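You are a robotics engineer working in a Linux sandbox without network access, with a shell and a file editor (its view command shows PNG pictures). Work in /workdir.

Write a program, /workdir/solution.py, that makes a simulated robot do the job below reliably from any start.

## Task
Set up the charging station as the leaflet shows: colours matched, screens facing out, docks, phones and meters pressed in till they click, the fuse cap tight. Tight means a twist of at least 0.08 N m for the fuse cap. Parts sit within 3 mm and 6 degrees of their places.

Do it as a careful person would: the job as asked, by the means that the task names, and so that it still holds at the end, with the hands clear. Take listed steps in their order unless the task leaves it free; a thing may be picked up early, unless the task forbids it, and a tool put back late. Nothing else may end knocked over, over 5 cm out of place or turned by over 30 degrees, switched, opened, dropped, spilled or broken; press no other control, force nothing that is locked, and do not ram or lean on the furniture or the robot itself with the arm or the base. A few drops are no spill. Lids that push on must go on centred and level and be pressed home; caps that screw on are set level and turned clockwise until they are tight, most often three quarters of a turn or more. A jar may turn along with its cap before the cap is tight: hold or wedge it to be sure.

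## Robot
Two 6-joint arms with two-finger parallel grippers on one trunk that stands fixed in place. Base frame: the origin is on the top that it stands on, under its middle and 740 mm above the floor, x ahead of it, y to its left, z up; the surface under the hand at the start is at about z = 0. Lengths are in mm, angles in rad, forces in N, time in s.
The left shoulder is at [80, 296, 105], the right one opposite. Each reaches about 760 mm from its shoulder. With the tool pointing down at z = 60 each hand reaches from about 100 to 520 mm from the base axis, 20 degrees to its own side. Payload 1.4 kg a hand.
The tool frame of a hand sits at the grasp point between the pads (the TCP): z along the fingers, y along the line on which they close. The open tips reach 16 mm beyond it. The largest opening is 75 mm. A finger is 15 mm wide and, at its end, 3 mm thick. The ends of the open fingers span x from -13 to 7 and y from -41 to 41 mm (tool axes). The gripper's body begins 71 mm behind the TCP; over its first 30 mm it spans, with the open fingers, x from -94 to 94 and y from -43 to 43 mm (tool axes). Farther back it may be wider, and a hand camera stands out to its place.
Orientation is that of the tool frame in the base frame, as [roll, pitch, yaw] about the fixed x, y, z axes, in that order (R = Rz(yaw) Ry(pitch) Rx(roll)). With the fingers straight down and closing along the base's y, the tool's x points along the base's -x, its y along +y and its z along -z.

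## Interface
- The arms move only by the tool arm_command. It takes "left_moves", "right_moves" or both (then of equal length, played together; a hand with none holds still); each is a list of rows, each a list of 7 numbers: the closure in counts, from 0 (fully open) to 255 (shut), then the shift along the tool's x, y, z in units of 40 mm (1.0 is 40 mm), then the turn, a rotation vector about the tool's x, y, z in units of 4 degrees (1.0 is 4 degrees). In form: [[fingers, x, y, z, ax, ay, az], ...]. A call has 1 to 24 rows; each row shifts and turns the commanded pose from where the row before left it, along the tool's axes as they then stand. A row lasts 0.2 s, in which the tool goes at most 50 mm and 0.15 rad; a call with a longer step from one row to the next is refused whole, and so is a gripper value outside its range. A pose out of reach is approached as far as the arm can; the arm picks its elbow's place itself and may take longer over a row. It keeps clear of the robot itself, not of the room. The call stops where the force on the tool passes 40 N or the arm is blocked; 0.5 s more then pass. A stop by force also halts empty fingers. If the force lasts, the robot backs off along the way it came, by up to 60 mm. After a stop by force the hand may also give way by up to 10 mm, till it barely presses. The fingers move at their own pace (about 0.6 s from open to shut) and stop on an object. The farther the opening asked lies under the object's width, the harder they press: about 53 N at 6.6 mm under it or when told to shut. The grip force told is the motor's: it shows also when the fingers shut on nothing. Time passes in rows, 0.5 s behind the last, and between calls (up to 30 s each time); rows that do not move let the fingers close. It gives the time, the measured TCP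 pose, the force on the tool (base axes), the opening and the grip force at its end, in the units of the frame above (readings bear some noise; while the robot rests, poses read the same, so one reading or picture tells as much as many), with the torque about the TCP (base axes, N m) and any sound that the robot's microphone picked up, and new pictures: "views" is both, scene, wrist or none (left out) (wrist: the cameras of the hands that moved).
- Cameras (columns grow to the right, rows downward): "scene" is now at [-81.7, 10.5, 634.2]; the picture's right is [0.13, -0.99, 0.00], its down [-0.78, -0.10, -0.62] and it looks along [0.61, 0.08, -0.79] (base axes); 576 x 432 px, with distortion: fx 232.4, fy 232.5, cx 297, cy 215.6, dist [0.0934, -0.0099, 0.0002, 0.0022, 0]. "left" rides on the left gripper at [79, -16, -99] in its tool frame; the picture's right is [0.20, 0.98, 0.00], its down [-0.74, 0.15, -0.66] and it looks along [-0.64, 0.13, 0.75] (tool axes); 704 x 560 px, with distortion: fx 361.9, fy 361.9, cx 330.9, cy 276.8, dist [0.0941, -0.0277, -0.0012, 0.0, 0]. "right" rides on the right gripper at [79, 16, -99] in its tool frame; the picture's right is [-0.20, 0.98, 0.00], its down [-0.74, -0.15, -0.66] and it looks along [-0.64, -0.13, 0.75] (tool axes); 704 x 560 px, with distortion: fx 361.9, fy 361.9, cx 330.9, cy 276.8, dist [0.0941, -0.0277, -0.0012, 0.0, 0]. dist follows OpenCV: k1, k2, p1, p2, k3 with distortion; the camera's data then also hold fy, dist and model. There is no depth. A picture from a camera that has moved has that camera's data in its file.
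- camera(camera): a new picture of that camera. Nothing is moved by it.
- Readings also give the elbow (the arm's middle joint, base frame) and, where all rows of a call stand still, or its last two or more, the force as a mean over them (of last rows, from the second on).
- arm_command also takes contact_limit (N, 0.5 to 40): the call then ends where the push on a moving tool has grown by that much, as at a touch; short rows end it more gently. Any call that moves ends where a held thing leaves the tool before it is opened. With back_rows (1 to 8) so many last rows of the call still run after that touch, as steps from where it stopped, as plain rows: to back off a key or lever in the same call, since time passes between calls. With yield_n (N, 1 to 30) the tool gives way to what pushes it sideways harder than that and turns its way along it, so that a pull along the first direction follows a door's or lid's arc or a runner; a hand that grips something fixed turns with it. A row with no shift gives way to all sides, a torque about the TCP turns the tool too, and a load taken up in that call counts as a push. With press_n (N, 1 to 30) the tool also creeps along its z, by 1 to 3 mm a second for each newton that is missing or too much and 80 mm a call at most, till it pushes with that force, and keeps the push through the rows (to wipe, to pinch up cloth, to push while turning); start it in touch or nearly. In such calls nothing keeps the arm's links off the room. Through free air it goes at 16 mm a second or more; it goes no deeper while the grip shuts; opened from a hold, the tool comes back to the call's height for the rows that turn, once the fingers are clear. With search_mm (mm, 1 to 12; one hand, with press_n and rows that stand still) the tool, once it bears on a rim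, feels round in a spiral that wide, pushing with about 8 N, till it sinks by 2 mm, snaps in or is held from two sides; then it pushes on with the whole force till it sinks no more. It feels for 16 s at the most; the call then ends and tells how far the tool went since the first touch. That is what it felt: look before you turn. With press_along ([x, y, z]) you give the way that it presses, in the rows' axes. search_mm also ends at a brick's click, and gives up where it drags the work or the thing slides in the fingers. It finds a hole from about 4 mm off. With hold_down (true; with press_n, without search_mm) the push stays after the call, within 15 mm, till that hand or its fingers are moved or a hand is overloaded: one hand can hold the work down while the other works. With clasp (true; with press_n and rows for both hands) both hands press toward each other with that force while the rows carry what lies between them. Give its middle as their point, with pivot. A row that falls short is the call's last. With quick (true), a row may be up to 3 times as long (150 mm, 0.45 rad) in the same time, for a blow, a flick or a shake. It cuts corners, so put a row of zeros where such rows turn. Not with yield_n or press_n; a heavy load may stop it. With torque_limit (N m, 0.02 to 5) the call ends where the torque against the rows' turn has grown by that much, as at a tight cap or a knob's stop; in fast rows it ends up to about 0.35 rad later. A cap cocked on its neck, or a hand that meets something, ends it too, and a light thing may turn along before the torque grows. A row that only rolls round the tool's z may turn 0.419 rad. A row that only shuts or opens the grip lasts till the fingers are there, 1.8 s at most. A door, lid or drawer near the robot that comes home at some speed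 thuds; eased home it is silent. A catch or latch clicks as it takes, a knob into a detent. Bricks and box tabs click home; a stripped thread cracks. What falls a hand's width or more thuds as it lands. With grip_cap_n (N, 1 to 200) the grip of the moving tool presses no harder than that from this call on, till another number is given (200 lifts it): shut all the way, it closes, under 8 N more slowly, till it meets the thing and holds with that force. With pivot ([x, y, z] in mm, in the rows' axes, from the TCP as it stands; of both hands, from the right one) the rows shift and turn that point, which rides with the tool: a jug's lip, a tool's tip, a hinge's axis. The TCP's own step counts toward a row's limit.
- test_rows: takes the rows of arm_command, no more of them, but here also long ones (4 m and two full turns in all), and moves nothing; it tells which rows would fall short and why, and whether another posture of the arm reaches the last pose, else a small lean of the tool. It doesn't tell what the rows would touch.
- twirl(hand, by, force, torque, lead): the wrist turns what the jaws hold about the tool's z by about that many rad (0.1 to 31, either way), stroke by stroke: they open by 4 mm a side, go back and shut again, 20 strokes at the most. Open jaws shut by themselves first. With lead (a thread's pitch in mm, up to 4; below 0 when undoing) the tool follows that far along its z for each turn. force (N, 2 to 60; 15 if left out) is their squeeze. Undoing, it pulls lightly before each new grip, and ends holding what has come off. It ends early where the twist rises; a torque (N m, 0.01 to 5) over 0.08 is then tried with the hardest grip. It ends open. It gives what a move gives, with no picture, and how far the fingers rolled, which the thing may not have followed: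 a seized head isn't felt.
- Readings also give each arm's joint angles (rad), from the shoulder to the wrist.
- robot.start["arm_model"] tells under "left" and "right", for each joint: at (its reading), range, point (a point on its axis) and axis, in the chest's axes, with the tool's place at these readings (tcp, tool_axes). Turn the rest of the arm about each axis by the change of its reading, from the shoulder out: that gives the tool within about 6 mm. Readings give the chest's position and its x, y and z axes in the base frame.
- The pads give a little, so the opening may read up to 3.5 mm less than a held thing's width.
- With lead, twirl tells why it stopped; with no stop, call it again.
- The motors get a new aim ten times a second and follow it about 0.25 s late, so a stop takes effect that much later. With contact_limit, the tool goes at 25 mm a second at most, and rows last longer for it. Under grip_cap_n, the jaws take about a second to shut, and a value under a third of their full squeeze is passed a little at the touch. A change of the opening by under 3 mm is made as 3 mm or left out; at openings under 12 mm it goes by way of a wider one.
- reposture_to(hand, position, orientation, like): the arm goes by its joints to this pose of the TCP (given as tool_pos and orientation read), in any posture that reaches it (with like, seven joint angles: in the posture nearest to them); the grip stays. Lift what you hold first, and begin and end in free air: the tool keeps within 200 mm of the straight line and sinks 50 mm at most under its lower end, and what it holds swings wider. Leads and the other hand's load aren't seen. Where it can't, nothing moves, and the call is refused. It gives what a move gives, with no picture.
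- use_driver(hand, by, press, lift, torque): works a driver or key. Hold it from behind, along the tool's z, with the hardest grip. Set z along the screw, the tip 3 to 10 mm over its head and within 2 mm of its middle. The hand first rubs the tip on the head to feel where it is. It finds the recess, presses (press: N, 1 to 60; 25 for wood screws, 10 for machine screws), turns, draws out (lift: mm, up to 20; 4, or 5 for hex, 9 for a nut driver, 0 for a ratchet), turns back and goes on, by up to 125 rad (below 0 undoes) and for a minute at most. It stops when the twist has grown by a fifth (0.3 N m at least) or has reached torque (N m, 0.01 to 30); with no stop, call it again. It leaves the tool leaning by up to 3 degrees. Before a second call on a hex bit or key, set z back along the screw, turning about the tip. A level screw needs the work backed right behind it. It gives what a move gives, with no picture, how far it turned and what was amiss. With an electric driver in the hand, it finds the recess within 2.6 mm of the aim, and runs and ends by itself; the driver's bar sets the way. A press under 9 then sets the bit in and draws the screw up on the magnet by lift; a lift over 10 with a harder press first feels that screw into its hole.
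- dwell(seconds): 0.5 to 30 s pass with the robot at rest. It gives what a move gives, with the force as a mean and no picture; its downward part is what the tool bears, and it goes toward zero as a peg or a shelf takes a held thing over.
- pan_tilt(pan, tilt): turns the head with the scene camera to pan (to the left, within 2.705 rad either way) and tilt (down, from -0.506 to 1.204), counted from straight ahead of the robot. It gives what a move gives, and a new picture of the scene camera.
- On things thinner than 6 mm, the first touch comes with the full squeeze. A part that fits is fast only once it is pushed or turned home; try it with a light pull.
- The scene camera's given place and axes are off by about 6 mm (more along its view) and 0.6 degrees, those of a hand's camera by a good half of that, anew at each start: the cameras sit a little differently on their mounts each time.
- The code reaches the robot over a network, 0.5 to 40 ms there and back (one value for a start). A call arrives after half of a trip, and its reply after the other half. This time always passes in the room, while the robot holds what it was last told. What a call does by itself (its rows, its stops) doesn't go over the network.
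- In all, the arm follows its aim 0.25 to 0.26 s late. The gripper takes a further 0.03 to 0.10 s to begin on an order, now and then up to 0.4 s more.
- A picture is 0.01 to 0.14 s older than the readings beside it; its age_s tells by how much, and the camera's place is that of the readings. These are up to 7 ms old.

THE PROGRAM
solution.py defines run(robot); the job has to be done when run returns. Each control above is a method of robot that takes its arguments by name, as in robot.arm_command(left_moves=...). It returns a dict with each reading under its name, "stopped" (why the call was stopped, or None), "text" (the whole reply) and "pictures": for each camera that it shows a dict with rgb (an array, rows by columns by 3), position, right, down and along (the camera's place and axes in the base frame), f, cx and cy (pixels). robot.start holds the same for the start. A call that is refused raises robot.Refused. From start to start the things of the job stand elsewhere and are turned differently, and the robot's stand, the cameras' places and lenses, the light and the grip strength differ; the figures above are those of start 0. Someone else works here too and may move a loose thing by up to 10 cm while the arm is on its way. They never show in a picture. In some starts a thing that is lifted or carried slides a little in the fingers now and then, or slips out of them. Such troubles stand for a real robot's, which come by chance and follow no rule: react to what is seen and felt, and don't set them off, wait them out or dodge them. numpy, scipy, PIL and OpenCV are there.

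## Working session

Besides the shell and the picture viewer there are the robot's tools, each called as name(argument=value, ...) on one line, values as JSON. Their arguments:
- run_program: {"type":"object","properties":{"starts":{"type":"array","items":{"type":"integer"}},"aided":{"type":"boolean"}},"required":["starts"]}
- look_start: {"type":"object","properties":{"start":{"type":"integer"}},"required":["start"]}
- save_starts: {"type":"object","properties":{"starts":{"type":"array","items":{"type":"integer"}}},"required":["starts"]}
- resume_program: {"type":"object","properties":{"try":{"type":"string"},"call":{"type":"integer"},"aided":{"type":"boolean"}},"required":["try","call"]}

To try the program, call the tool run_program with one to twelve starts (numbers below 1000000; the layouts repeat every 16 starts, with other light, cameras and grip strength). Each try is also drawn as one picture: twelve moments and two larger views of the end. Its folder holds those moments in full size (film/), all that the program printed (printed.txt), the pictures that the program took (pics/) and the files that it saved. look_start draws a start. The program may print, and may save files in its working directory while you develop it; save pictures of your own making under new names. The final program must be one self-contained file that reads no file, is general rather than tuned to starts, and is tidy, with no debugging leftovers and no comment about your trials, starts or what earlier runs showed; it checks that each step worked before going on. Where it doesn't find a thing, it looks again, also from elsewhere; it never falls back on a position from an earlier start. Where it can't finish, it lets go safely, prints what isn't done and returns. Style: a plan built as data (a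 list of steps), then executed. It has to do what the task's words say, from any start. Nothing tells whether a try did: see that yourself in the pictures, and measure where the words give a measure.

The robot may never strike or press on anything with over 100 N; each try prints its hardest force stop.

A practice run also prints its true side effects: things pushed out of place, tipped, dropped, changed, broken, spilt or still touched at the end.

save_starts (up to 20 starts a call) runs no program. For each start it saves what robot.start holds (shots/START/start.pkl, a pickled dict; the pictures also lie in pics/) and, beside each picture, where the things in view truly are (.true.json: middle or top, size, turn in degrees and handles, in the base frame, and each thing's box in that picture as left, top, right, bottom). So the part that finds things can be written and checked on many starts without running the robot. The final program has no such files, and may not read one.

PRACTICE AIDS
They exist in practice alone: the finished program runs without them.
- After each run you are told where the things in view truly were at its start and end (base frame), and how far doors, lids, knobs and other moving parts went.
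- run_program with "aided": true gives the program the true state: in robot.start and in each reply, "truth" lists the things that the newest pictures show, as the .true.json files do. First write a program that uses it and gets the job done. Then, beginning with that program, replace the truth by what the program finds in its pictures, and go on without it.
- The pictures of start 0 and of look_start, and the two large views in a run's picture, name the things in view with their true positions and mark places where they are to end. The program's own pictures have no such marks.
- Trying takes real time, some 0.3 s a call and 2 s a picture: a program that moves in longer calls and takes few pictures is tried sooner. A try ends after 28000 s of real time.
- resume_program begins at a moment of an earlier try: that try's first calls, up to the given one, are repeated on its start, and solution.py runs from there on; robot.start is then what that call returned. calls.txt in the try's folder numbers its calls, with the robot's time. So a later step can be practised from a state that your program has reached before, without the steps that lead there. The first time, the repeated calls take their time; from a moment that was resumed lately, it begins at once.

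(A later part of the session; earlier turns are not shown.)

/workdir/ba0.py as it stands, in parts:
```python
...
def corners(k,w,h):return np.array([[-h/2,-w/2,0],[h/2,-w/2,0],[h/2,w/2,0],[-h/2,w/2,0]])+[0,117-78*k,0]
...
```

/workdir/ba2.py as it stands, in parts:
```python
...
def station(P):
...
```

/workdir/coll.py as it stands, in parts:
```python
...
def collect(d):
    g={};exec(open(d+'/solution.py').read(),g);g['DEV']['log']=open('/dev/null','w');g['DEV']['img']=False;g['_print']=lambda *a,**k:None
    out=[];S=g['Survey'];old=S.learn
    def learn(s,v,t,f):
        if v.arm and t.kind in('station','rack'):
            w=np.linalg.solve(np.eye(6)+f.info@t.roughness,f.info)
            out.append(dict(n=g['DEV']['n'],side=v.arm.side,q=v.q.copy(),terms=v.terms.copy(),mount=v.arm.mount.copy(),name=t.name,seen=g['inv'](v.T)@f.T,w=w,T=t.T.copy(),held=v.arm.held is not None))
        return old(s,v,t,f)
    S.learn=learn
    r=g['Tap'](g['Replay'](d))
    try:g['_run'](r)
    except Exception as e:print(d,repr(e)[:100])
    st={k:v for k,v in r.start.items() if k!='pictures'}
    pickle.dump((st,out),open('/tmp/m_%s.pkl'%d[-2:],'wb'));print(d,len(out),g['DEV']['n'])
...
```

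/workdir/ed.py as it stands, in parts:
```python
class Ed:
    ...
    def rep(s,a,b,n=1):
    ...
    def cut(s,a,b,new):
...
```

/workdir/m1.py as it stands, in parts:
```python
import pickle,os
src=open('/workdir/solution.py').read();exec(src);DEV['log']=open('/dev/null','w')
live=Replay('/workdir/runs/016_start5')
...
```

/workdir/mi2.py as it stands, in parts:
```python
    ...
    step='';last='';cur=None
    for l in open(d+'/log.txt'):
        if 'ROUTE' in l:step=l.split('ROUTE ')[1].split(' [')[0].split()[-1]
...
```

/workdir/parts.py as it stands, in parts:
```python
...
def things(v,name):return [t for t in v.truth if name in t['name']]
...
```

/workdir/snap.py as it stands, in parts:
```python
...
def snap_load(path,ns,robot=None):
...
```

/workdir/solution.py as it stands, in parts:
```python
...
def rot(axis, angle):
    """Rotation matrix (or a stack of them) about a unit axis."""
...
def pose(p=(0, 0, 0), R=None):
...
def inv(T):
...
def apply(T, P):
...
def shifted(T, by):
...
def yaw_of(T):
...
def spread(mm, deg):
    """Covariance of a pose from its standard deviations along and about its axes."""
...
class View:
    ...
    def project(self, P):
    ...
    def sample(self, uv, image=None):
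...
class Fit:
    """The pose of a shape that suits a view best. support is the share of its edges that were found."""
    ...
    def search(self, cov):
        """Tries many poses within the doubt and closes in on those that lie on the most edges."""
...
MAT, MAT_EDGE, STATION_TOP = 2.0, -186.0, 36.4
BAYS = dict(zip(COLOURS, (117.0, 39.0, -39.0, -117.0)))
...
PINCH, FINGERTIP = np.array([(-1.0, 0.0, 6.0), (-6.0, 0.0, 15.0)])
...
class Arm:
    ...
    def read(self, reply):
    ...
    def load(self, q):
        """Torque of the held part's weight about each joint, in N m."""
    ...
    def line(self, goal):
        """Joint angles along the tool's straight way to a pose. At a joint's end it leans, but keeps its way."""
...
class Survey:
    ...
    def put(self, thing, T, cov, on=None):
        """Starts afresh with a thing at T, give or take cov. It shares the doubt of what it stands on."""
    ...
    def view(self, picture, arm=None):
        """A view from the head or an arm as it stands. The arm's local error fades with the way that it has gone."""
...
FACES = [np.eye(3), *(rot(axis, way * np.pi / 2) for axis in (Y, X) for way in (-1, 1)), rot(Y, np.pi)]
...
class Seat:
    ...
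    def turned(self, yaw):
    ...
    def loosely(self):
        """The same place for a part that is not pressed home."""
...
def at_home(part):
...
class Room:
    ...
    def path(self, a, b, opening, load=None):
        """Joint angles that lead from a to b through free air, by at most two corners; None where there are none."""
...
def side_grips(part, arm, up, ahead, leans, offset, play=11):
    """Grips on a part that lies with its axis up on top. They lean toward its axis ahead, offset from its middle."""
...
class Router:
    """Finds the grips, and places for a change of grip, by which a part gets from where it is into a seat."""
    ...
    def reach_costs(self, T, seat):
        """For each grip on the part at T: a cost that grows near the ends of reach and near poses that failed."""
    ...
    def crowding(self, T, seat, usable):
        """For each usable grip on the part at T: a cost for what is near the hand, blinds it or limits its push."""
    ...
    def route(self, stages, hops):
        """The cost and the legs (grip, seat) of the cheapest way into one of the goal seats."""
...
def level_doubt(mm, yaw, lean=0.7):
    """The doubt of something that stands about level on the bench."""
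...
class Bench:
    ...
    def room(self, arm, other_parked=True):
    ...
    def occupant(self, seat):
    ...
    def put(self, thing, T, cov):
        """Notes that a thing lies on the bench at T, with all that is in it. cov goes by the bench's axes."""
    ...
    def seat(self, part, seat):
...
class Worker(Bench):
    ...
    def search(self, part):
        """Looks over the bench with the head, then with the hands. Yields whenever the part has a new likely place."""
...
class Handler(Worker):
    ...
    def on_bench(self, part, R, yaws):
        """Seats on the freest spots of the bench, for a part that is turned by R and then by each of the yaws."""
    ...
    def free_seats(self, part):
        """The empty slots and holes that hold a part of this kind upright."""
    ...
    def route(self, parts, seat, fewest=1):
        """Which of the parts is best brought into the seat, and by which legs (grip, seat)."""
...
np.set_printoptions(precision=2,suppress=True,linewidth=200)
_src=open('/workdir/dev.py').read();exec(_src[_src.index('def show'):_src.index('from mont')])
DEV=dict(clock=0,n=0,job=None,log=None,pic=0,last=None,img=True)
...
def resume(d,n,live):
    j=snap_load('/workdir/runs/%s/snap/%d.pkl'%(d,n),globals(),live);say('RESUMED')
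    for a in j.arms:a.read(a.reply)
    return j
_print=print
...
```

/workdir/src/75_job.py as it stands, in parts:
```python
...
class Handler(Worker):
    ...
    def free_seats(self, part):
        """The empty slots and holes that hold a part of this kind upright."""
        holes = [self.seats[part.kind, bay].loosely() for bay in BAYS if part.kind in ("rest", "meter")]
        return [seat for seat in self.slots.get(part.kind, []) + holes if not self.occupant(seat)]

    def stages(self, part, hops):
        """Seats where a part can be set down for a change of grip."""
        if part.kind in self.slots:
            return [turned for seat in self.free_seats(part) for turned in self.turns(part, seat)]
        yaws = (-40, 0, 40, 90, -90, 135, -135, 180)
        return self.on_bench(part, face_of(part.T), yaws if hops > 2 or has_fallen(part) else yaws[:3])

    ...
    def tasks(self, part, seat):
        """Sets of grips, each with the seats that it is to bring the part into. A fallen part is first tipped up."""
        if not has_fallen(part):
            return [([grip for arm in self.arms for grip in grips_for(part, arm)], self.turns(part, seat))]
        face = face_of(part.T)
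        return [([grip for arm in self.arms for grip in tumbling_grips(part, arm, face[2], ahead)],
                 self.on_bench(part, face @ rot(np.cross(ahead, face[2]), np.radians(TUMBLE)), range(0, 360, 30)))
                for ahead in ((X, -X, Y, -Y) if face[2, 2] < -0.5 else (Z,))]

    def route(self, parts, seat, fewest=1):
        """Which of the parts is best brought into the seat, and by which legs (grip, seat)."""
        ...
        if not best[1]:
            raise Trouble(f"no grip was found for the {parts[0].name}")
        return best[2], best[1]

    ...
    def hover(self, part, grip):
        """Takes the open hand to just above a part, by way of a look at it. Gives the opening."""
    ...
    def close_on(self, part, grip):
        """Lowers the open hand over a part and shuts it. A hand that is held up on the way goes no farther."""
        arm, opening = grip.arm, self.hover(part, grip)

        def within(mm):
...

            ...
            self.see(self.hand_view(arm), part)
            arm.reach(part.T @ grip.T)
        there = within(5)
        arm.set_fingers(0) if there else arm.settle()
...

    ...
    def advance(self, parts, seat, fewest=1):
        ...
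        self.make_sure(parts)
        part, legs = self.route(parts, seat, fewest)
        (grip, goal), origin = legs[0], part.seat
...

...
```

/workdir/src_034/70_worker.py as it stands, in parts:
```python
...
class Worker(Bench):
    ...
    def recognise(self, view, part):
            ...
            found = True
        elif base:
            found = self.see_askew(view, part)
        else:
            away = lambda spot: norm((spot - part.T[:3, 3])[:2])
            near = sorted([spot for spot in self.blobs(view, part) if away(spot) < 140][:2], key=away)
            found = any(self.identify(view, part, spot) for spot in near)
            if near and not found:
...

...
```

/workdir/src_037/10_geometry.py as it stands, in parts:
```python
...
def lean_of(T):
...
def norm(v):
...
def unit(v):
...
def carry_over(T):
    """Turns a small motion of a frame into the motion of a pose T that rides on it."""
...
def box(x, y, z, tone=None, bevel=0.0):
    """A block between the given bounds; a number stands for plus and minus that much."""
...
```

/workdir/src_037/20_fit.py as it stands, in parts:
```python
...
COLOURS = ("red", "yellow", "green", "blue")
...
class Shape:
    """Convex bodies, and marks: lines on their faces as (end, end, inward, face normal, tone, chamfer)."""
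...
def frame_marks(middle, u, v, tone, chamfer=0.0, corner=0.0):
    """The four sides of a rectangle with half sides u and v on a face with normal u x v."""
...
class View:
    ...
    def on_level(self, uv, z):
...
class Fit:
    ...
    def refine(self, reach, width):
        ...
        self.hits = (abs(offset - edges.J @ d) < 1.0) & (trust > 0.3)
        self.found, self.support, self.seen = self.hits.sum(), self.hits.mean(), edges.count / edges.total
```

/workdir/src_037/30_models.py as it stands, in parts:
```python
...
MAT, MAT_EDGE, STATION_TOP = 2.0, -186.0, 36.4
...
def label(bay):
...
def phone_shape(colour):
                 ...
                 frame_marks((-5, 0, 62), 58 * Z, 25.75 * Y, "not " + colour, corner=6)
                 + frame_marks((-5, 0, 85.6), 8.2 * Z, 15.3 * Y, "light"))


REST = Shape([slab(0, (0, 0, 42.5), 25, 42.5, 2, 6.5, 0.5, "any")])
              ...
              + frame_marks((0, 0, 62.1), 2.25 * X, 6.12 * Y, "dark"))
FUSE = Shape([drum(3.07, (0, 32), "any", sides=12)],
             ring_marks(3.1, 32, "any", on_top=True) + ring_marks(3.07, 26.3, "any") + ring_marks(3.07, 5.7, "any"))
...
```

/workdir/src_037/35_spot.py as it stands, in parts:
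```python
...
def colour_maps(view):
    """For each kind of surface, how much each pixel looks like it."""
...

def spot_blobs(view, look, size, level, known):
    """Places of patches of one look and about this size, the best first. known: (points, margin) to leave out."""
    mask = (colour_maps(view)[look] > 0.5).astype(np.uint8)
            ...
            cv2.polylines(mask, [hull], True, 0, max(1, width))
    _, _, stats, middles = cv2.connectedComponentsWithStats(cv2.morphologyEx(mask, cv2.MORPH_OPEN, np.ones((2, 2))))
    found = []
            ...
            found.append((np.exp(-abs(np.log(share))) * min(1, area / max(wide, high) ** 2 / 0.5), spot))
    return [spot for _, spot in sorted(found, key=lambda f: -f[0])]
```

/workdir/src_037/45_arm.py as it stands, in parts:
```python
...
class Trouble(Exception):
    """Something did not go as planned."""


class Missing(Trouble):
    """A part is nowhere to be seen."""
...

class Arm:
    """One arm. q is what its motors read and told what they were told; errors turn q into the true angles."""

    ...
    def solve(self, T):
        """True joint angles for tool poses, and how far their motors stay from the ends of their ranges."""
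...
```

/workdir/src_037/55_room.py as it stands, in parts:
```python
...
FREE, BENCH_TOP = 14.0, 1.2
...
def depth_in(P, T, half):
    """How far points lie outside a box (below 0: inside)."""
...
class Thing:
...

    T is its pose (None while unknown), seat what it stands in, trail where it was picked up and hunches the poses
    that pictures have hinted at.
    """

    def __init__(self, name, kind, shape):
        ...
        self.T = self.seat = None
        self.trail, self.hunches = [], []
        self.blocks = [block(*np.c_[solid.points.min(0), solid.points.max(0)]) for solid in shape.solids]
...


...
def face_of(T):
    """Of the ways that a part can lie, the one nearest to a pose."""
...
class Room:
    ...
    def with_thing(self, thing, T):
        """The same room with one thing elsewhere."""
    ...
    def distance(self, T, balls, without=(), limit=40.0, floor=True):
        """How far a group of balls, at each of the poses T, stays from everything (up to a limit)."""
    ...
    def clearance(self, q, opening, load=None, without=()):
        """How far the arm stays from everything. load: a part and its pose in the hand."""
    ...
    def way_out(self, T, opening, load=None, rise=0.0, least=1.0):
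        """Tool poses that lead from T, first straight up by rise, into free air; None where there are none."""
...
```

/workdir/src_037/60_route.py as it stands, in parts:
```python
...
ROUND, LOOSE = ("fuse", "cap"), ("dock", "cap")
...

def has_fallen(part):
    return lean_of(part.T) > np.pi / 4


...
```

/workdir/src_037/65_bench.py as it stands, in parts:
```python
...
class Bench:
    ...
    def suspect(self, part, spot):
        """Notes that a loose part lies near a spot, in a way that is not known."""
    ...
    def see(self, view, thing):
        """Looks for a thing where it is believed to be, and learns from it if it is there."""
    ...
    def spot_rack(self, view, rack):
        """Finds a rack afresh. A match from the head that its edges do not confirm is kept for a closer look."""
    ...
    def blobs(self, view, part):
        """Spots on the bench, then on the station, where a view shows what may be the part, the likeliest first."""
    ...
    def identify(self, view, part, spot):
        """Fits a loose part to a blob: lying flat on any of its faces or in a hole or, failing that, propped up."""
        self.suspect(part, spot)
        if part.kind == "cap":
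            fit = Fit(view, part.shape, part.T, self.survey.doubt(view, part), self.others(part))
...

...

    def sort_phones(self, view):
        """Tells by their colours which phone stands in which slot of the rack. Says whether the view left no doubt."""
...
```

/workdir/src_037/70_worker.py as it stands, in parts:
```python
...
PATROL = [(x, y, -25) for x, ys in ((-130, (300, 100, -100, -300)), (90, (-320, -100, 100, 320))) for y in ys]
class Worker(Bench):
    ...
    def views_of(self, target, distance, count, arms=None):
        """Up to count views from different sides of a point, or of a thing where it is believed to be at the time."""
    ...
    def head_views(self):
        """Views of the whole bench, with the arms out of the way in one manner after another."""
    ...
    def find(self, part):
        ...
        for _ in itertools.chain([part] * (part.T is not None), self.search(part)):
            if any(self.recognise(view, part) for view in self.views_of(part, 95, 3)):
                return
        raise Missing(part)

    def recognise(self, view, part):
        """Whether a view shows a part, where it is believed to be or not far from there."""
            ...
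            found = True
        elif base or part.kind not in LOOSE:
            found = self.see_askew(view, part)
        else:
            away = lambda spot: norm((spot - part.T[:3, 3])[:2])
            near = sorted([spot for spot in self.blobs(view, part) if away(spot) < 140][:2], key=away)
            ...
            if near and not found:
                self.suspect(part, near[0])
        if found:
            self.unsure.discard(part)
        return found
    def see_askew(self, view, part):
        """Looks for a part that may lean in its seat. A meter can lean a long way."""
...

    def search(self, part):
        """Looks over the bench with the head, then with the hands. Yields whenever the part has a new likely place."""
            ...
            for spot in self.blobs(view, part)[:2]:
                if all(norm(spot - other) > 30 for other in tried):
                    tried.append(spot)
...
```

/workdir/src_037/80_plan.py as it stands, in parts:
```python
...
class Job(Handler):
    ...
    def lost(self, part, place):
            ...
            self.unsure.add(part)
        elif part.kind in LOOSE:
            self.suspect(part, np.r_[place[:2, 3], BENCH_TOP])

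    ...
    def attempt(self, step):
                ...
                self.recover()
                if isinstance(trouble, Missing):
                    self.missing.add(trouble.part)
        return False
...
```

```bash
cd /workdir && cat > /tmp/rt.py <<'EOF'
import sys,pickle,time,glob,re
sys.path.insert(0,'/workdir')
exec(open('/workdir/solution.py').read())
DEV['log']=open('/dev/null','w');DEV['img']=False
def lying_grips(part, arm, up):
    half, length = np.ptp(part.corners @ up) / 2, np.ptp(part.corners[:, 2])
    return [grip for high, aside in itertools.product({3, max(13.5 - half, 3), 16 - half}, (0, 0.2))
            for grip in side_grips(part, arm, up, Z, range(-60, 61, 5), high * up + aside * length * Z)]
good={'phone':(165,166,167,168,171,172),'rest':(165,166,167,168,170),'meter':(164,166,167,168,170,171,172,173),'fuse':(170,173)}
def stage_snap(s,kind):
    d=[x for x in sorted(glob.glob('runs/03[67]_start*')) if int(x.split('start')[1])%16==s%16 and os.path.exists(x+'/log.txt')][-1]
    ns=[int(re.search(r'#(\d+)',l)[1]) for l in open(d+'/log.txt') if 'STEP' in l and l.strip().endswith(kind)]
    return snap_load('%s/snap/%d.pkl'%(d,ns[min(1,len(ns)-1)]),globals())
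for kind in sys.argv[1:]:
  for s in good[kind]:
    d='runs/038_start%d'%s;n,i,T=pickle.load(open(d+'/stray_%s.pkl'%kind,'rb'))
    j0=snap_load('%s/snap/%d.pkl'%(d,n),globals());j=stage_snap(s,kind);T=j.station.T@inv(j0.station.T)@T
    part=min([p for p in j.things if p.kind==kind and not at_home(p)],key=lambda p:p.T[0,3])
    T=shifted(T,max(0,MAT-apply(T,part.corners)[:,2].min())*Z)
    if kind=='fuse':
        up=inv(T)[:3,:3]@Z;T=T@pose(R=rot(Z,np.arctan2(up[1],up[0])))
    if s==171 and kind=='phone':T=T@pose(R=rot(Z,np.pi))
    j.put(part,T,level_doubt(1,1));part.seat.depth=0
    rooms={arm:j.room(arm) for arm in j.arms};t0=time.time()
    out=[]
    for face in sorted(FACES[1:3] if kind!='meter' else FACES[1:5],key=lambda f:-f[2]@T[2,:3])[:1]:
        grips=[g for a in j.arms for g in lying_grips(part,a,face[2])]
        seats=j.free_seats(part)+([j.seats['phone',b].loosely() for b in BAYS if not j.occupant(j.seats['phone',b])] if kind=='phone' else [j.seats['fuse']] if kind=='fuse' else [])
        goals=[q.turned(np.radians(t)) for q in seats for t in (range(0,360,30) if kind=='fuse' else (0,180))]
        R=Router(part,grips,goals,rooms,j.setbacks)
        for hops in (1,2):
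            c,legs=R.route(j.on_bench(part,face,range(0,360,45)) if hops>1 else (),hops)
            out.append('%.1f '%c+' '.join('%s tilt%.0f pinch%s w%.0f ->%s %s yaw %.0f'%(g.arm.side[0],np.degrees(np.arccos(-g.T[2,2]))*np.sign(-g.T[2,0]),apply(g.T,PINCH).round(),g.width,q.base and q.base.kind,q.T[:2,3].round(),np.degrees(yaw_of(q.T))) for g,q in legs))
            if legs:break
    def n(T,seat):
        c0=R.reach_costs(T,seat);c1=R.crowding(T,seat,np.isfinite(c0));return np.isfinite(c0).sum(),np.isfinite(c1).sum(),np.isfinite(c1)
    ok=np.any([n(q.T,q)[2] for q in goals],0)
    _print(s,kind,'up',T[2,:3].round(1),len(grips),'%d %d'%n(part.T,part.seat)[:2],'goal grips',ok.sum(),' | '.join(out),'%.0fs'%(time.time()-t0))
EOF
python /tmp/rt.py phone rest meter fuse 2>&1 | tail -30
```

```text
165 phone up [ 1.  0. -0.] 600 206 0 goal grips 142 inf  | inf  1s
166 phone up [ 0.9  0.  -0.4] 600 163 115 goal grips 141 1.5 l tilt85 pinch[ 3.  0. 62.] w58 ->dock [448. -20.] yaw -179 0s
167 phone up [-1.  -0.1 -0.2] 600 57 3 goal grips 132 inf  | inf  6s
168 phone up [-1.  0.  0.] 600 67 36 goal grips 141 inf  | inf  6s
171 phone up [-1. -0.  0.] 600 53 34 goal grips 142 inf  | inf  7s
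172 phone up [-0.1  0.9  0.5] 600 175 0 goal grips 141 inf  | inf  1s
165 rest up [ 1.  -0.2 -0. ] 600 83 6 goal grips 96 inf  | inf  4s
166 rest up [ 1.  -0.1 -0.2] 600 83 35 goal grips 96 inf  | inf  3s
167 rest up [0.8 0.1 0.6] 600 6 3 goal grips 90 inf  | inf  1s
168 rest up [1. 0. 0.] 600 116 8 goal grips 96 inf  | 8.5 r tilt-85 pinch[14.  0. 60.] w50 ->None [ 258. -256.] yaw 90 r tilt60 pinch[14.  0. 42.] w50 ->station [423. -14.] yaw -178 4s
170 rest up [-1.  0. -0.] 600 188 27 goal grips 96 inf  | inf  6s
164 meter up [-1.  0. -0.] 600 243 114 goal grips 152 inf  | inf  10s
166 meter up [ 1.   0.1 -0.1] 600 196 115 goal grips 143 inf  | 6.7 r tilt-100 pinch[10.  0. 31.] w24 ->None [ 320. -273.] yaw 90 r tilt55 pinch[10.  0. 31.] w24 ->station [382. -21.] yaw -179 9s
167 meter up [ 1.  0. -0.] 600 82 38 goal grips 106 inf  | 6.7 l tilt90 pinch[10.  0. 31.] w24 ->None [302. 218.] yaw -90 l tilt55 pinch[10.  0. 31.] w24 ->station [389.  82.] yaw -179 7s
168 meter up [-0.8  0.4  0.5] 600 256 178 goal grips 112 1.6 r tilt60 pinch[-3.  0. 31.] w24 ->station [346. -16.] yaw 2 0s
170 meter up [-0.2 -1.   0.1] 400 186 71 goal grips 78 2.8 r tilt-50 pinch[ 0. -4. 31.] w12 ->station [ 390. -124.] yaw -0 0s
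171 meter up [-1.  0. -0.] 600 184 88 goal grips 122 inf  | 6.1 l tilt90 pinch[-10.   0.  31.] w24 ->None [332. 411.] yaw 135 l tilt60 pinch[-10.   0.  31.] w24 ->station [395.  44.] yaw -1 7s
172 meter up [ 0. -1.  0.] 400 162 56 goal grips 58 inf  | 5.4 l tilt-90 pinch[ 0. -4. 31.] w12 ->None [295.  93.] yaw 90 r tilt60 pinch[ 0. -4. 31.] w12 ->station [377. -15.] yaw 1 6s
173 meter up [-1.   0.  -0.3] 600 143 52 goal grips 155 inf  | 6.2 r tilt110 pinch[-10.   0.  31.] w24 ->None [ 285. -344.] yaw -90 r tilt60 pinch[-10.   0.  31.] w24 ->station [395. -44.] yaw 0 4s
170 fuse up [ 1.  0. -0.] 600 118 59 goal grips 33 inf  | 7.8 r tilt90 pinch[13.  0. 16.] w6 ->None [ 281. -266.] yaw 90 r tilt55 pinch[13.  0. 22.] w6 ->station [ 448. -183.] yaw 150 4s
173 fuse up [ 1. -0. -0.] 600 79 0 goal grips 30 inf  | inf  1s
```

```bash
cd /workdir && cat >> /tmp/rt.py <<'EOF'
    if os.environ.get('DBG') and not legs:
        pick=n(part.T,part.seat)[2];rows=[]
        st=j.on_bench(part,face,range(0,360,45))
        for q in st:
            m=n(q.T,q)[2];rows.append(((m&pick).sum(),(m&ok).sum(),np.degrees(yaw_of(q.T@pose(R=face.T))).round()))
        rows=np.array(rows);_print(len(st),'both',((rows[:,0]>0)&(rows[:,1]>0)).sum(),{int(y):((rows[rows[:,2]==y,0]>0).sum().item(),(rows[rows[:,2]==y,1]>0).sum().item()) for y in set(rows[:,2])})
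        tl=lambda m:sorted({(g.arm.side[0],int(round(np.degrees(np.arccos(-g.T[2,2]))*np.sign(-g.T[2,0])))) for g,k in zip(grips,m) if k})
        _print(' pick',tl(pick));_print(' goal',tl(ok))
EOF
sed -i "s/good={.*/good={'phone':(168,171),'rest':(166,170),'meter':(164,),'fuse':(170,173)} if os.environ.get('DBG') else {'phone':(165,166,167,168,171,172),'rest':(165,166,167,168,170),'meter':(164,166,167,168,170,171,172,173),'fuse':(170,173)}/" /tmp/rt.py; DBG=1 python /tmp/rt.py phone rest meter 2>&1 | cut -c1-420 | tail -30
```

```text
168 phone up [-1.  0.  0.] 600 67 36 goal grips 141 inf  | inf  6s
336 both 142 {0: (24, 35), -90: (32, 30), 135: (8, 20), 45: (25, 35), -45: (30, 36), 180: (9, 14), -135: (20, 14), 90: (16, 34)}
 pick [('l', 85), ('l', 90), ('l', 95), ('l', 100), ('l', 105), ('l', 110), ('l', 115), ('l', 120), ('l', 125), ('l', 130), ('l', 135)]
 goal [('l', 30), ('l', 35), ('l', 40), ('l', 45), ('l', 50), ('l', 55), ('l', 60), ('l', 65), ('l', 70), ('l', 75), ('l', 80), ('l', 85), ('l', 90), ('l', 95), ('r', 30), ('r', 35), ('r', 40), ('r', 45), ('r', 50), ('r', 55), ('r', 60), ('r', 65), ('r', 70), ('r', 75), ('r', 80), ('r', 85), ('r', 90), ('r', 95)]
171 phone up [-1. -0.  0.] 600 53 34 goal grips 142 inf  | inf  7s
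408 both 193 {0: (37, 47), -90: (37, 43), 135: (8, 32), 45: (35, 44), -45: (39, 45), 180: (8, 20), -135: (24, 23), 90: (20, 46)}
 pick [('l', 95), ('l', 100), ('l', 105), ('l', 110), ('l', 115), ('l', 120), ('l', 125), ('l', 130), ('l', 135)]
 goal [('l', 30), ('l', 35), ('l', 40), ('l', 45), ('l', 50), ('l', 55), ('l', 60), ('l', 65), ('l', 70), ('l', 75), ('l', 80), ('l', 85), ('l', 90), ('l', 95), ('r', 30), ('r', 35), ('r', 40), ('r', 45), ('r', 50), ('r', 55), ('r', 60), ('r', 65), ('r', 70), ('r', 75), ('r', 80), ('r', 85), ('r', 90), ('r', 95)]
166 rest up [ 1.  -0.1 -0.2] 600 83 35 goal grips 96 inf  | inf  3s
264 both 18 {0: (0, 8), -90: (12, 20), 135: (7, 10), 45: (0, 2), -45: (6, 16), 180: (7, 16), -135: (10, 16), 90: (4, 10)}
 pick [('l', 150), ('r', 115), ('r', 120), ('r', 125), ('r', 130), ('r', 135), ('r', 140), ('r', 145), ('r', 150)]
 goal [('l', 30), ('l', 35), ('l', 40), ('l', 45), ('l', 50), ('l', 55), ('l', 60), ('l', 65), ('l', 70), ('r', 30), ('r', 35), ('r', 40), ('r', 45), ('r', 50), ('r', 55), ('r', 60), ('r', 65), ('r', 70)]
170 rest up [-1.  0. -0.] 600 188 27 goal grips 96 inf  | inf  6s
280 both 76 {0: (22, 10), -90: (22, 18), 135: (25, 9), 45: (20, 17), -45: (25, 16), 180: (19, 4), -135: (12, 6), 90: (24, 16)}
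 pick [('r', -70), ('r', -65), ('r', -60), ('r', 90), ('r', 95), ('r', 100), ('r', 105), ('r', 110), ('r', 115), ('r', 120)]
 goal [('l', 30), ('l', 35), ('l', 40), ('l', 45), ('l', 50), ('l', 55), ('l', 60), ('l', 65), ('l', 70), ('r', 30), ('r', 35), ('r', 40), ('r', 45), ('r', 50), ('r', 55), ('r', 60), ('r', 65), ('r', 70)]
164 meter up [-1.  0. -0.] 600 243 114 goal grips 152 inf  | inf  11s
352 both 187 {0: (39, 23), -90: (39, 29), 135: (37, 21), 45: (37, 26), -45: (38, 23), 180: (35, 19), -135: (36, 24), 90: (38, 29)}
 pick [('l', -105), ('l', -100), ('l', -95), ('l', -90), ('l', -85), ('l', -80), ('l', -75), ('l', -70), ('l', -65), ('l', -60), ('l', -55), ('l', -50), ('l', -45), ('l', 50), ('l', 55), ('l', 60), ('l', 65), ('l', 70), ('l', 75), ('l', 80), ('l', 85), ('l', 90), ('l', 95), ('l', 100), ('l', 105), ('l', 110), ('l', 115), ('l', 120), ('l', 125), ('r', 140)]
 goal [('l', -55), ('l', -50), ('l', -45), ('l', -40), ('l', -35), ('l', -30), ('l', 30), ('l', 35), ('l', 40), ('l', 45), ('l', 50), ('l', 55), ('l', 60), ('l', 65), ('r', -55), ('r', -50), ('r', -45), ('r', -40), ('r', -35), ('r', -30), ('r', 30), ('r', 35), ('r', 40), ('r', 45), ('r', 50), ('r', 55), ('r', 60), ('r', 65)]
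```

```bash
cd /workdir && cat >> /tmp/rt.py <<'EOF'
        C=collections.Counter()
        def ot(T,seat,grip):
            room=R.rooms[grip.arm].with_thing(part,T);depth=max(seat.depth,MAT-apply(T,part.corners)[:,2].min())
            a,b=bool(room.way_out(T@grip.T,grip.opening)),bool(room.way_out(T@grip.T,grip.width,(part,inv(grip.T)),depth+5))
            C['start' if seat is part.seat else seat.base.kind if seat.base else 'bench',a,b]+=1;return a and b
        R.open_to=ot;R.route(st,2);_print(C)
EOF
DBG=1 python /tmp/rt.py phone rest meter 2>&1 | grep -v "^ \|both" | cut -c1-420 | tail -30
```

```text
168 phone up [-1.  0.  0.] 600 67 36 goal grips 141 inf  | inf  6s
Counter({('start', True, False): 24})
171 phone up [-1. -0.  0.] 600 53 34 goal grips 142 inf  | inf  7s
Counter({('start', True, False): 25})
166 rest up [ 1.  -0.1 -0.2] 600 83 35 goal grips 96 inf  | inf  3s
Counter({('start', True, False): 10})
170 rest up [-1.  0. -0.] 600 188 27 goal grips 96 inf  | inf  6s
Counter({('start', True, False): 16})
164 meter up [-1.  0. -0.] 600 243 114 goal grips 152 inf  | inf  11s
Counter({('start', True, False): 60, ('start', False, False): 33})
```

```bash
cd /workdir && cat >> /tmp/rt.py <<'EOF'
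        g=grips[np.flatnonzero(pick)[len(np.flatnonzero(pick))//2]];room=R.rooms[g.arm].with_thing(part,part.T)
        q,m=g.arm.solve([shifted(part.T@g.T,h*Z) for h in range(0,100,8)])
        _print('m',m,'\n hand',room.clearance(q,g.width,without=[part]),'\n load',room.clearance(q,g.width,(part,inv(g.T))))
        P=apply(part.T,part.balls[:,:3]);_print([(t and t.name,round(depth_in(P,a,h).min(),1)) for t,a,h in room.blocks if depth_in(P,a,h).min()<8])
EOF
DBG=1 python /tmp/rt.py phone rest meter 2>&1 | grep -v "^ pick\|^ goal\|both\|Counter" | cut -c1-220 | tail -30
```

```text
168 phone up [-1.  0.  0.] 600 67 36 goal grips 141 inf  | inf  6s
m [0.67 0.69 0.71 0.73 0.72 0.71 0.7  0.69 0.68 0.67 0.66 0.65 0.64] 
 hand [ 4.36 11.49 17.09 22.64 27.26 28.12 29.3  30.53 32.37 34.11 35.93 37.83 39.64] 
 load [-3.45 -3.44 -3.43 -3.39  2.45 10.45 18.45 26.45 31.76 34.11 35.93 37.83 39.64]
[(None, np.float64(0.2)), ('leaflet', np.float64(-1.3)), ('phone rack', np.float64(-3.5)), ('red phone', np.float64(-0.0))]
171 phone up [-1. -0.  0.] 600 53 34 goal grips 142 inf  | inf  7s
m [0.63 0.63 0.62 0.61 0.61 0.6  0.59 0.58 0.57 0.57 0.56 0.55 0.54] 
 hand [ 4.82  6.9  10.65 13.68 13.77 13.87 13.97 14.08 14.55 15.82 17.43 19.38 21.15] 
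 load [-5.89 -1.78  2.32  5.31  8.97 12.91 13.97 14.08 14.55 15.82 17.43 19.38 21.15]
[(None, np.float64(1.4)), ('leaflet', np.float64(-5.9)), ('red phone', np.float64(0.0))]
166 rest up [ 1.  -0.1 -0.2] 600 83 35 goal grips 96 inf  | inf  3s
m [ 0.21  0.2   0.18  0.16  0.15  0.13  0.11  0.08  0.05  0.01 -0.06 -0.13 -0.16] 
 hand [ 1.91  9.31 17.21 25.15 33.12 40.   40.   40.   40.   40.   40.   40.   40.  ] 
 load [-7.11 -7.8  -2.72  4.2  11.52 19.17 27.03 34.95 40.   40.   40.   40.   40.  ]
[('station', np.float64(0.0)), ('station', np.float64(5.1)), ('station', np.float64(0.8)), ('fuse cap', np.float64(-7.1)), ('fuse', np.float64(-1.3)), ('back rest', np.float64(-0.0))]
170 rest up [-1.  0. -0.] 600 188 27 goal grips 96 inf  | inf  5s
m [ 0.31  0.28  0.25  0.22  0.19  0.16  0.13  0.09  0.06  0.03 -0.01 -0.05 -0.09] 
 hand [ 4.73 12.03 14.59 19.26 21.51 23.77 26.08 28.78 31.49 34.45 37.27 39.87 40.  ] 
 load [-0.85 -0.71 -0.56 -0.41  6.17 11.81 14.96 15.08 15.19 15.31 15.43 15.6  16.61]
[(None, np.float64(0.4)), (None, np.float64(5.6)), ('rest rack', np.float64(-0.9)), ('back rest', np.float64(-0.0))]
164 meter up [-1.  0. -0.] 600 243 114 goal grips 152 inf  | inf  10s
m [ 0.12  0.09  0.06  0.03  0.   -0.03 -0.06 -0.09 -0.12 -0.16 -0.19 -0.22 -0.26] 
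 hand [ 0.27  0.7   1.3   1.56  1.86  2.06  7.37 11.3  12.18 14.53 19.05 24.88 27.69] 
 load [-5.19 -5.12 -5.04 -4.97 -4.89 -4.55 -1.97  5.9  12.18 14.53 19.05 24.88 27.69]
[('station', np.float64(1.4)), ('meter', np.float64(-5.2)), ('meter', np.float64(-0.8)), ('meter', np.float64(-1.4)), ('meter', np.float64(-1.4))]
```

```bash
cd /workdir && cat > /tmp/bk.py <<'EOF'
import sys,pickle
sys.path.insert(0,'/workdir')
exec(open('/workdir/solution.py').read())
DEV['log']=open('/dev/null','w');DEV['img']=False
cases=pickle.load(open('/tmp/cases.pkl','rb'));ims=[]
def rect(s,kind,k,half,scale):
    d='runs/038_start%d'%s;n,i,T=pickle.load(open(d+'/stray_%s.pkl'%kind,'rb'))
    c=[c for c in cases if c['d'].endswith(str(s)) and c['name'].endswith(kind)][k]
    j=snap_load('%s/snap/%d.pkl'%(d,c['n']),globals());v=j.survey.view(c['pic'],j.arms[c['side']=='right']);part=j.things[i]
    T=Fit(v,part.shape,T,spread(3,3)).T
    z,y=np.mgrid[135:-15:-1/4,40:-40:-1/4]/scale;P=apply(T,np.stack([0*y+half,-y,z],-1).reshape(-1,3))
    im=(255*np.clip(v.sample(v.project(P).reshape(*y.shape,2))/1.25,0,1)**.7).astype(np.uint8)[...,::-1].copy()
    for g in range(0,130,10):cv2.line(im,(0,int((135-g*scale)*4)),(12,int((135-g*scale)*4)),(0,0,255));cv2.putText(im,str(g),(14,int((135-g*scale)*4)+4),0,.35,(0,0,255))
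    for g in range(-30,31,10):cv2.line(im,(int((40+g*scale)*4),0),(int((40+g*scale)*4),12),(0,0,255));cv2.putText(im,str(g),(int((40+g*scale)*4)-8,24),0,.35,(0,0,255))
    ims.append(im)
rect(165,'phone',0,5,1);rect(166,'phone',1,5,1);rect(166,'meter',0,6,1.8);rect(167,'meter',0,6,1.8)
for s in (170,171,173):
    c=[c for c in cases if c['d'].endswith(str(s)) and c['name'].endswith('cap')]
cv2.imwrite('v/a.png',np.hstack(ims))
EOF
python /tmp/bk.py
```

```text
(no output)
```

View /workdir/v/a.png

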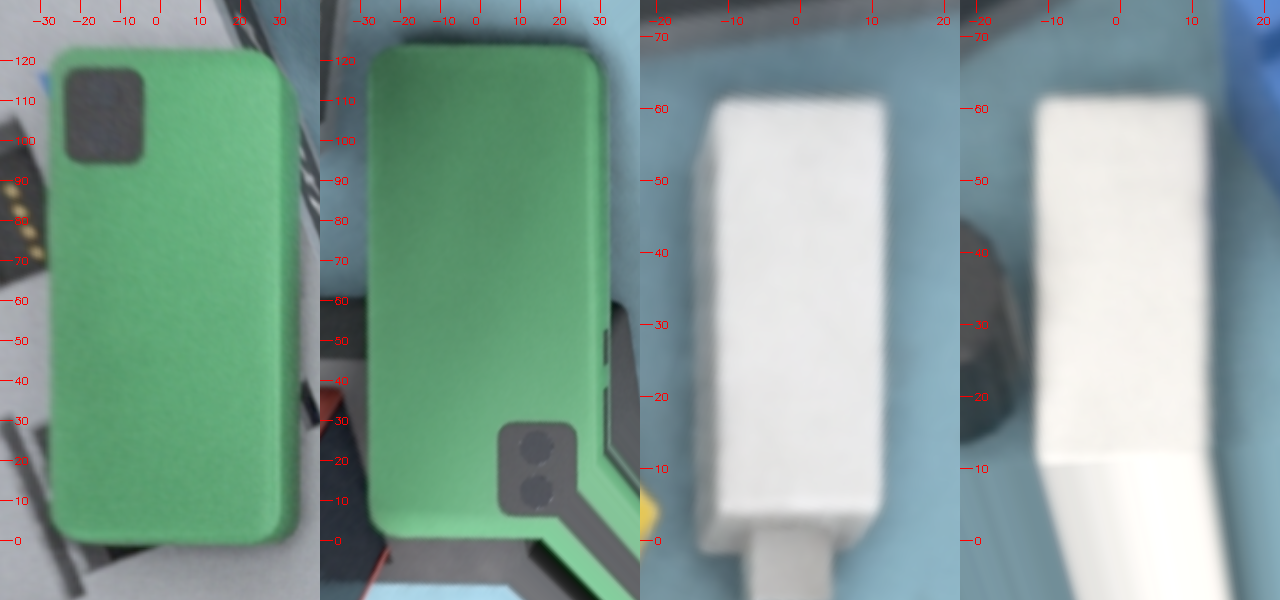

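```bash
cd /workdir && cp -r src src_038 && cat > /tmp/e.py <<'EOF'
import sys; sys.path.insert(0,'/workdir')
from ed import Ed
with Ed('30_models.py') as e:
    e.rep('''                 + frame_marks((-5, 0, 85.6), 8.2 * Z, 15.3 * Y, "light"))
''','''                 + frame_marks((-5, 0, 85.6), 8.2 * Z, 15.3 * Y, "light")
                 + frame_marks((5, -14.3, 106), 10 * Y, 12 * Z, "not " + colour, corner=3))
''')
    e.rep('''FUSE = Shape(''','''METER_PLUG = Shape([box(2.25, 6, (0, 11), "any")])
FUSE = Shape(''')
with Ed('35_spot.py') as e:
    e.rep('''def spot_blobs(view, look, size, level, known):''','''def blot_out(view, image, known):
    """Clears the pixels of known things, given as (points, margin)."""
    for points, margin in known:
        inside = apply(inv(view.T), points)[:, 2] > 10
        if inside.sum() > 2:
            hull = cv2.convexHull(np.rint(view.project(points[inside])).astype(np.int32))
            cv2.fillConvexPoly(image, hull, 0)
            width = int(2 * margin * view.focus[0] / norm(points.mean(0) - view.T[:3, 3]))
            cv2.polylines(image, [hull], True, 0, max(1, width))
    return image


def spot_blobs(view, look, size, level, known):''')
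    e.cut('''    """Places of patches of one look and about this size''','''    _, _, stats, middles''','''    """Places of patches of one look and about this size, the best first."""
    mask = blot_out(view, (colour_maps(view)[look] > 0.5).astype(np.uint8), known)
''')
    e.rep('''    return [spot for _, spot in sorted(found, key=lambda f: -f[0])]
''','''    return [spot for _, spot in sorted(found, key=lambda f: -f[0])]


def spot_outlines(view, look, size, known):
    """The outlines of patches that stand out from what is round them by a look, and are about this size."""
    light = view.image.min(2) / view.image.max()
    shade = colour_maps(view)[look] if look in COLOURS else 1 - light if look == "dark" else light
    finder = cv2.MSER_create(4, 30, 40000, 0.5, 0.3)
    finder.setPass2Only(True)
    for pixels in finder.detectRegions(blot_out(view, (255 * shade).astype(np.uint8), known))[0]:
        outline = cv2.convexHull(pixels)[:, 0]
        ground = view.on_level(outline, 20)
        if 0.5 < norm(ground[:, None] - ground).max() / size < 2:
            yield outline


def outline_poses(view, corners, outline):
    """Poses near the bench that give a convex body an outline, each with how many mm it is off."""
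    rays, chance = unit(view.rays(outline)), np.random.default_rng(0)
    ahead = unit(rays.max(0) + rays.min(0))
    ways = rot(ahead, np.arange(24) * np.pi / 12) @ unit(np.cross(ahead, view.T[:3, 0]))
    A = np.c_[(rays @ ways.T / (rays @ ahead)[:, None]).max(0), -ways]
    turns, far = Rotation.random(1500, chance), 300.0
    for shake in (0.15, 0.08, 0.04, 0):
        P = corners @ turns.as_matrix().transpose(0, 2, 1)
        reach = (P @ ways.T / (1 + P @ ahead / far)[..., None]).max(1)
        x = reach @ np.linalg.pinv(A, 1e-6).T
        middles = view.T[:3, 3] + x[:, :1] * ahead + x[:, 1:]
        off = (reach - x @ A.T).std(1) + 0.05 * np.maximum(abs(middles[:, 2] + P[..., 2].min(1) - 20) - 25, 0)
        best = np.argsort(off)[:40]
        far, found = max(x[best[0], 0], 150), [(off[k], pose(middles[k], turns[k].as_matrix())) for k in best]
        turns = Rotation.from_rotvec(chance.normal(0, shake, (400, 3))) * turns[np.tile(best, 10)]
    return found
''')
with Ed('45_arm.py') as e:
    e.cut('''    """Something did not go as planned."""''','''class Arm:''','''    """Something did not go as planned. part is one that cannot be had for now."""

    def __init__(self, text, part=None):
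        super().__init__(text)
        self.part = part


''')
with Ed('55_room.py') as e:
    e.rep('''    T is its pose (None while unknown), seat what it stands in, trail where it was picked up and hunches the poses
    that pictures have hinted at.
''','''    T is its pose (None while unknown), seat what it stands in, trail where it was picked up, hunches the poses
    that pictures have hinted at and views the latest pictures taken in search of it.
''')
    e.rep("self.trail, self.hunches = [], []","self.trail, self.hunches, self.views = [], [], []")
with Ed('60_route.py') as e:
    e.rep('''def has_fallen(part):
    return lean_of(part.T) > np.pi / 4
''','''def lying_grips(part, arm, up):
    """Grips with the very fingertips, on a long part that lies flat."""
    half, length = np.ptp(part.corners @ up) / 2, np.ptp(part.corners[:, 2])
    return [grip for high, aside in itertools.product({3, max(13.5 - half, 3), 16 - half}, (0, 0.2 * length))
            for grip in side_grips(part, arm, up, Z, range(-60, 61, 5), high * up + aside * Z)]


def has_fallen(part):
    return lean_of(part.T) > np.pi / 4


def lies_flat(part):
    """Whether a part has fallen that cannot stand by itself."""
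    return part.kind not in LOOSE and has_fallen(part)
''')
with Ed('65_bench.py') as e:
    e.rep('''    def sort_phones(self, view):''','''    def stray_guesses(self, view, part, spot=None):
        """How the patches of a view, or those near a spot, may be the body of a part: (mm off, pose of its middle)."""
        bay, body = part.name.split()[0], part.shape.solids[0]
        if part.kind == "phone":
            look, alike = bay, [self.docks[bay]]
        elif part.kind == "cap":
            look, alike = "dark", [*self.racks.values(), *self.phones.values()]
        else:
            look, alike = "white", [self.leaflet, self.fuse, *self.rests, *self.meters]
        known = [(apply(thing.T, thing.corners), 0) for thing in alike if thing.T is not None and thing is not part]
        known += [(apply(self.station.T, label(bay).points), 0)] if bay in BAYS else []
        return [guess for outline in spot_outlines(view, look, 2 * body.radius, known)
                if spot is None or norm((view.on_level(outline, 20).mean(0) - spot)[:2]) < 160
                for guess in outline_poses(view, body.points - body.middle, outline)]

    def stray_fits(self, views, part, spot=None):
        """The fits, view by view, of the pose that best explains a part that has fallen anyhow."""
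        body, others, tried, found = part.shape.solids[0], self.others(part), [], [(0, [])]
        shape = part.shape + METER_PLUG if part.kind == "meter" else part.shape
        guesses = [(*guess, view) for view in views for guess in self.stray_guesses(view, part, spot)]
        for _, T, first in sorted(guesses, key=lambda guess: guess[0]):
            P = apply(T, body.points - body.middle)
            if len(tried) == 10 or any(norm(P[:, None] - Q).min(1).max() < 0.2 * body.radius for Q in tried):
                continue
            tried.append(P)
            for flip in (np.eye(3), *rot(np.eye(3), np.pi)):
                fits = fit_in_turn(sorted(views, key=lambda view: view is not first), shape, T @ pose(R=flip), others)
                score = sum(1.6 * fit.found - 0.6 * fit.count for fit in fits) * (1 + 0.1 * fits[0].T[2, 2])
                if -8 < apply(fits[0].T, part.corners)[:, 2].min() < STATION_TOP + 8:
                    found.append((score, [fit for fit in fits if fit.support > 0.66 and fit.seen > 0.3]))
        return max(found, key=lambda way: way[0])[1]

    def see_stray(self, view, part):
        """Looks for a part that has fallen anyhow. It is found once two of the latest views agree on its pose."""
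        part.views = part.views[-2:] + [view]
        fits = self.stray_fits(part.views, part, part.T[:3, 3])
        if fits:
            T = fits[-1].T
            if part.kind in ROUND:
                T = T @ pose(R=rot(Z, np.arctan2(T[2, 1], T[2, 0])))
            self.put(part, shifted(T, max(BENCH_TOP - apply(T, part.corners)[:, 2].min(), 0) * Z), spread(2, 2))
            lifted = np.array([shifted(part.T, height * Z) for height in range(0, 45, 5)])
            part.seat.depth = 5.0 * (self.room(view.arm).distance(lifted, part.balls, [part]) > 1).argmax()
        if len(fits) > 1:
            part.views = []
        return len(fits) > 1

    def sort_phones(self, view):''')
with Ed('20_fit.py') as e:
    e.rep('''edges.count / edges.total
''','''edges.count / edges.total


def fit_in_turn(views, shape, middle, others):
    """Fits a shape to one view after another, from a pose of the middle of its body that the first view gave."""
    back = pose(-shape.solids[0].middle)
    T, A, sight = middle @ back, carry_over(back), unit(apply(inv(middle), views[0].T[:3, 3]))
    cov, fits = A @ (spread(2, 5) + block_diag(100 * np.outer(sight, sight), np.zeros((3, 3)))) @ A.T, []
    for view in views:
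        fits.append(Fit(view, shape, T, cov, others))
        if fits[-1].support > 0.5:
            T, cov = fits[-1].T, 2 * fits[-1].cov + A @ spread(1.5, 1.5) @ A.T
        elif view is views[0]:
            break
    return fits
''')
with Ed('70_worker.py') as e:
    e.rep('''            if any(self.recognise(view, part) for view in self.views_of(part, 95, 3)):
                return
        raise Missing(part)
''','''            distance = 95 if part.kind in LOOSE or part.seat.base else 150
            if any(self.recognise(view, part) for view in self.views_of(part, distance, 3)):
                return
        raise Trouble(f"the {part.name} was not found", part)
''')
    e.rep('''        elif base or part.kind not in LOOSE:
            found = self.see_askew(view, part)
        else:
''','''        elif base:
            found = self.see_askew(view, part)
        elif part.kind not in LOOSE:
            found = self.see_stray(view, part)
        else:
''')
    e.rep('''                self.suspect(part, near[0])
''','''                self.suspect(part, near[0])
                found = part is self.cap and self.see_stray(view, part)
''')
    s=e.s if hasattr(e,'s') else None
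    e.cut('''    def search(self, part):''','''                if all(norm(spot - other) > 30''','''    def overviews(self):
        """Views of the whole bench: from the head, then from the hands."""
        for view in self.head_views():
            self.see(view, self.station)
            yield view
        for spot in PATROL:
            yield from self.views_of(apply(self.station.T, spot), 150, 1)

    def search(self, part):
        """Yields whenever a part has a new likely place: in its rack, fallen from its seat, anywhere on the bench."""
        base, tried = part.seat and part.seat.base, []
        if base and base.kind == "rack":
            finds = (view for view in self.overviews()
                     if (self.spot_rack(view, base) or not view.arm) and part.T is not None)
            yield from itertools.islice(finds, 4)
        if part.T is None and base:
            return
        if base:
            self.suspect(part, np.r_[part.T[:2, 3], BENCH_TOP])
            yield part
        for view in self.overviews():
            spots = (self.blobs(view, part)[:2] if part.kind in LOOSE else
                     [np.r_[apply(fit.T, part.middle)[:2], BENCH_TOP] for fit in self.stray_fits([view], part)])
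            for spot in spots:
''')
with Ed('75_job.py') as e:
    e.rep('''        return [seat for seat in self.slots.get(part.kind, []) + holes if''','''        if lies_flat(part):
            holes += [self.seats["fuse"]] * (part is self.fuse)
            holes += [self.seats["phone", bay].loosely() for bay in BAYS
                      if part.kind == "phone" and at_home(self.docks[bay])]
        return [seat for seat in self.slots.get(part.kind, []) + holes if''')
    e.rep('''        if part.kind in self.slots:
            return [turned''','''        if part.kind in self.slots and not lies_flat(part):
            return [turned''')
    e.rep('''        """Sets of grips, each with the seats that it is to bring the part into. A fallen part is first tipped up."""''','''        """Sets of grips, each with the seats that it is to bring the part into. A fallen part is first stood up."""''')
    e.rep('''        face = face_of(part.T)
        return [([grip for arm in self.arms for grip in tumbling''','''        face = face_of(part.T)
        if lies_flat(part):
            turns = np.radians(range(0, 360, 30 if part.kind in ROUND else 180))
            return [([grip for arm in self.arms for grip in lying_grips(part, arm, face[2])],
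                     [seat.turned(turn) for seat in self.free_seats(part) for turn in turns])]
        return [([grip for arm in self.arms for grip in tumbling''')
    e.rep('''            raise Trouble(f"no grip was found for the {parts[0].name}")''','''            raise Trouble(f"no grip was found for the {parts[0].name}", parts[0] if lies_flat(parts[0]) else None)''')
    e.rep('''        part, legs = self.route(parts, seat, fewest)''','''        part, legs = self.route(list(filter(has_fallen, parts))[:1] or parts, seat, fewest)''')
    e.rep('''            arm.reach(part.T @ grip.T)
        there = within(5)''','''            arm.reach(shifted(part.T @ grip.T, -dig * Z))
        there = within(5 + dig)''')
    e.rep('''        arm, opening = grip.arm, self.hover(part, grip)
''','''        arm, opening, dig = grip.arm, self.hover(part, grip), 4 * lies_flat(part)
''')
with Ed('80_plan.py') as e:
    e.rep('''        elif part.kind in LOOSE:
            self.suspect''','''        else:
            self.suspect''')
    e.rep('''                if isinstance(trouble, Missing):
                    self.missing.add(trouble.part)''','''                if isinstance(trouble, Trouble) and trouble.part:
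                    self.missing.add(trouble.part)''')
EOF
cat ed.py; python /tmp/e.py && python build.py
```

```text
class Ed:
    def __init__(s,p):s.p='/workdir/src/'+p;s.s=open(s.p).read()
    def rep(s,a,b,n=1):
        assert s.s.count(a)>=1,a
        s.s=s.s.replace(a,b) if n==0 else s.s.replace(a,b,n)
    def cut(s,a,b,new):
        i=s.s.index(a);j=s.s.index(b,i) if b else len(s.s);s.s=s.s[:i]+new+s.s[j:]
    def __enter__(s):return s
    def __exit__(s,e,*a):
        if not e:open(s.p,'w').write(s.s)
2714 lines
```

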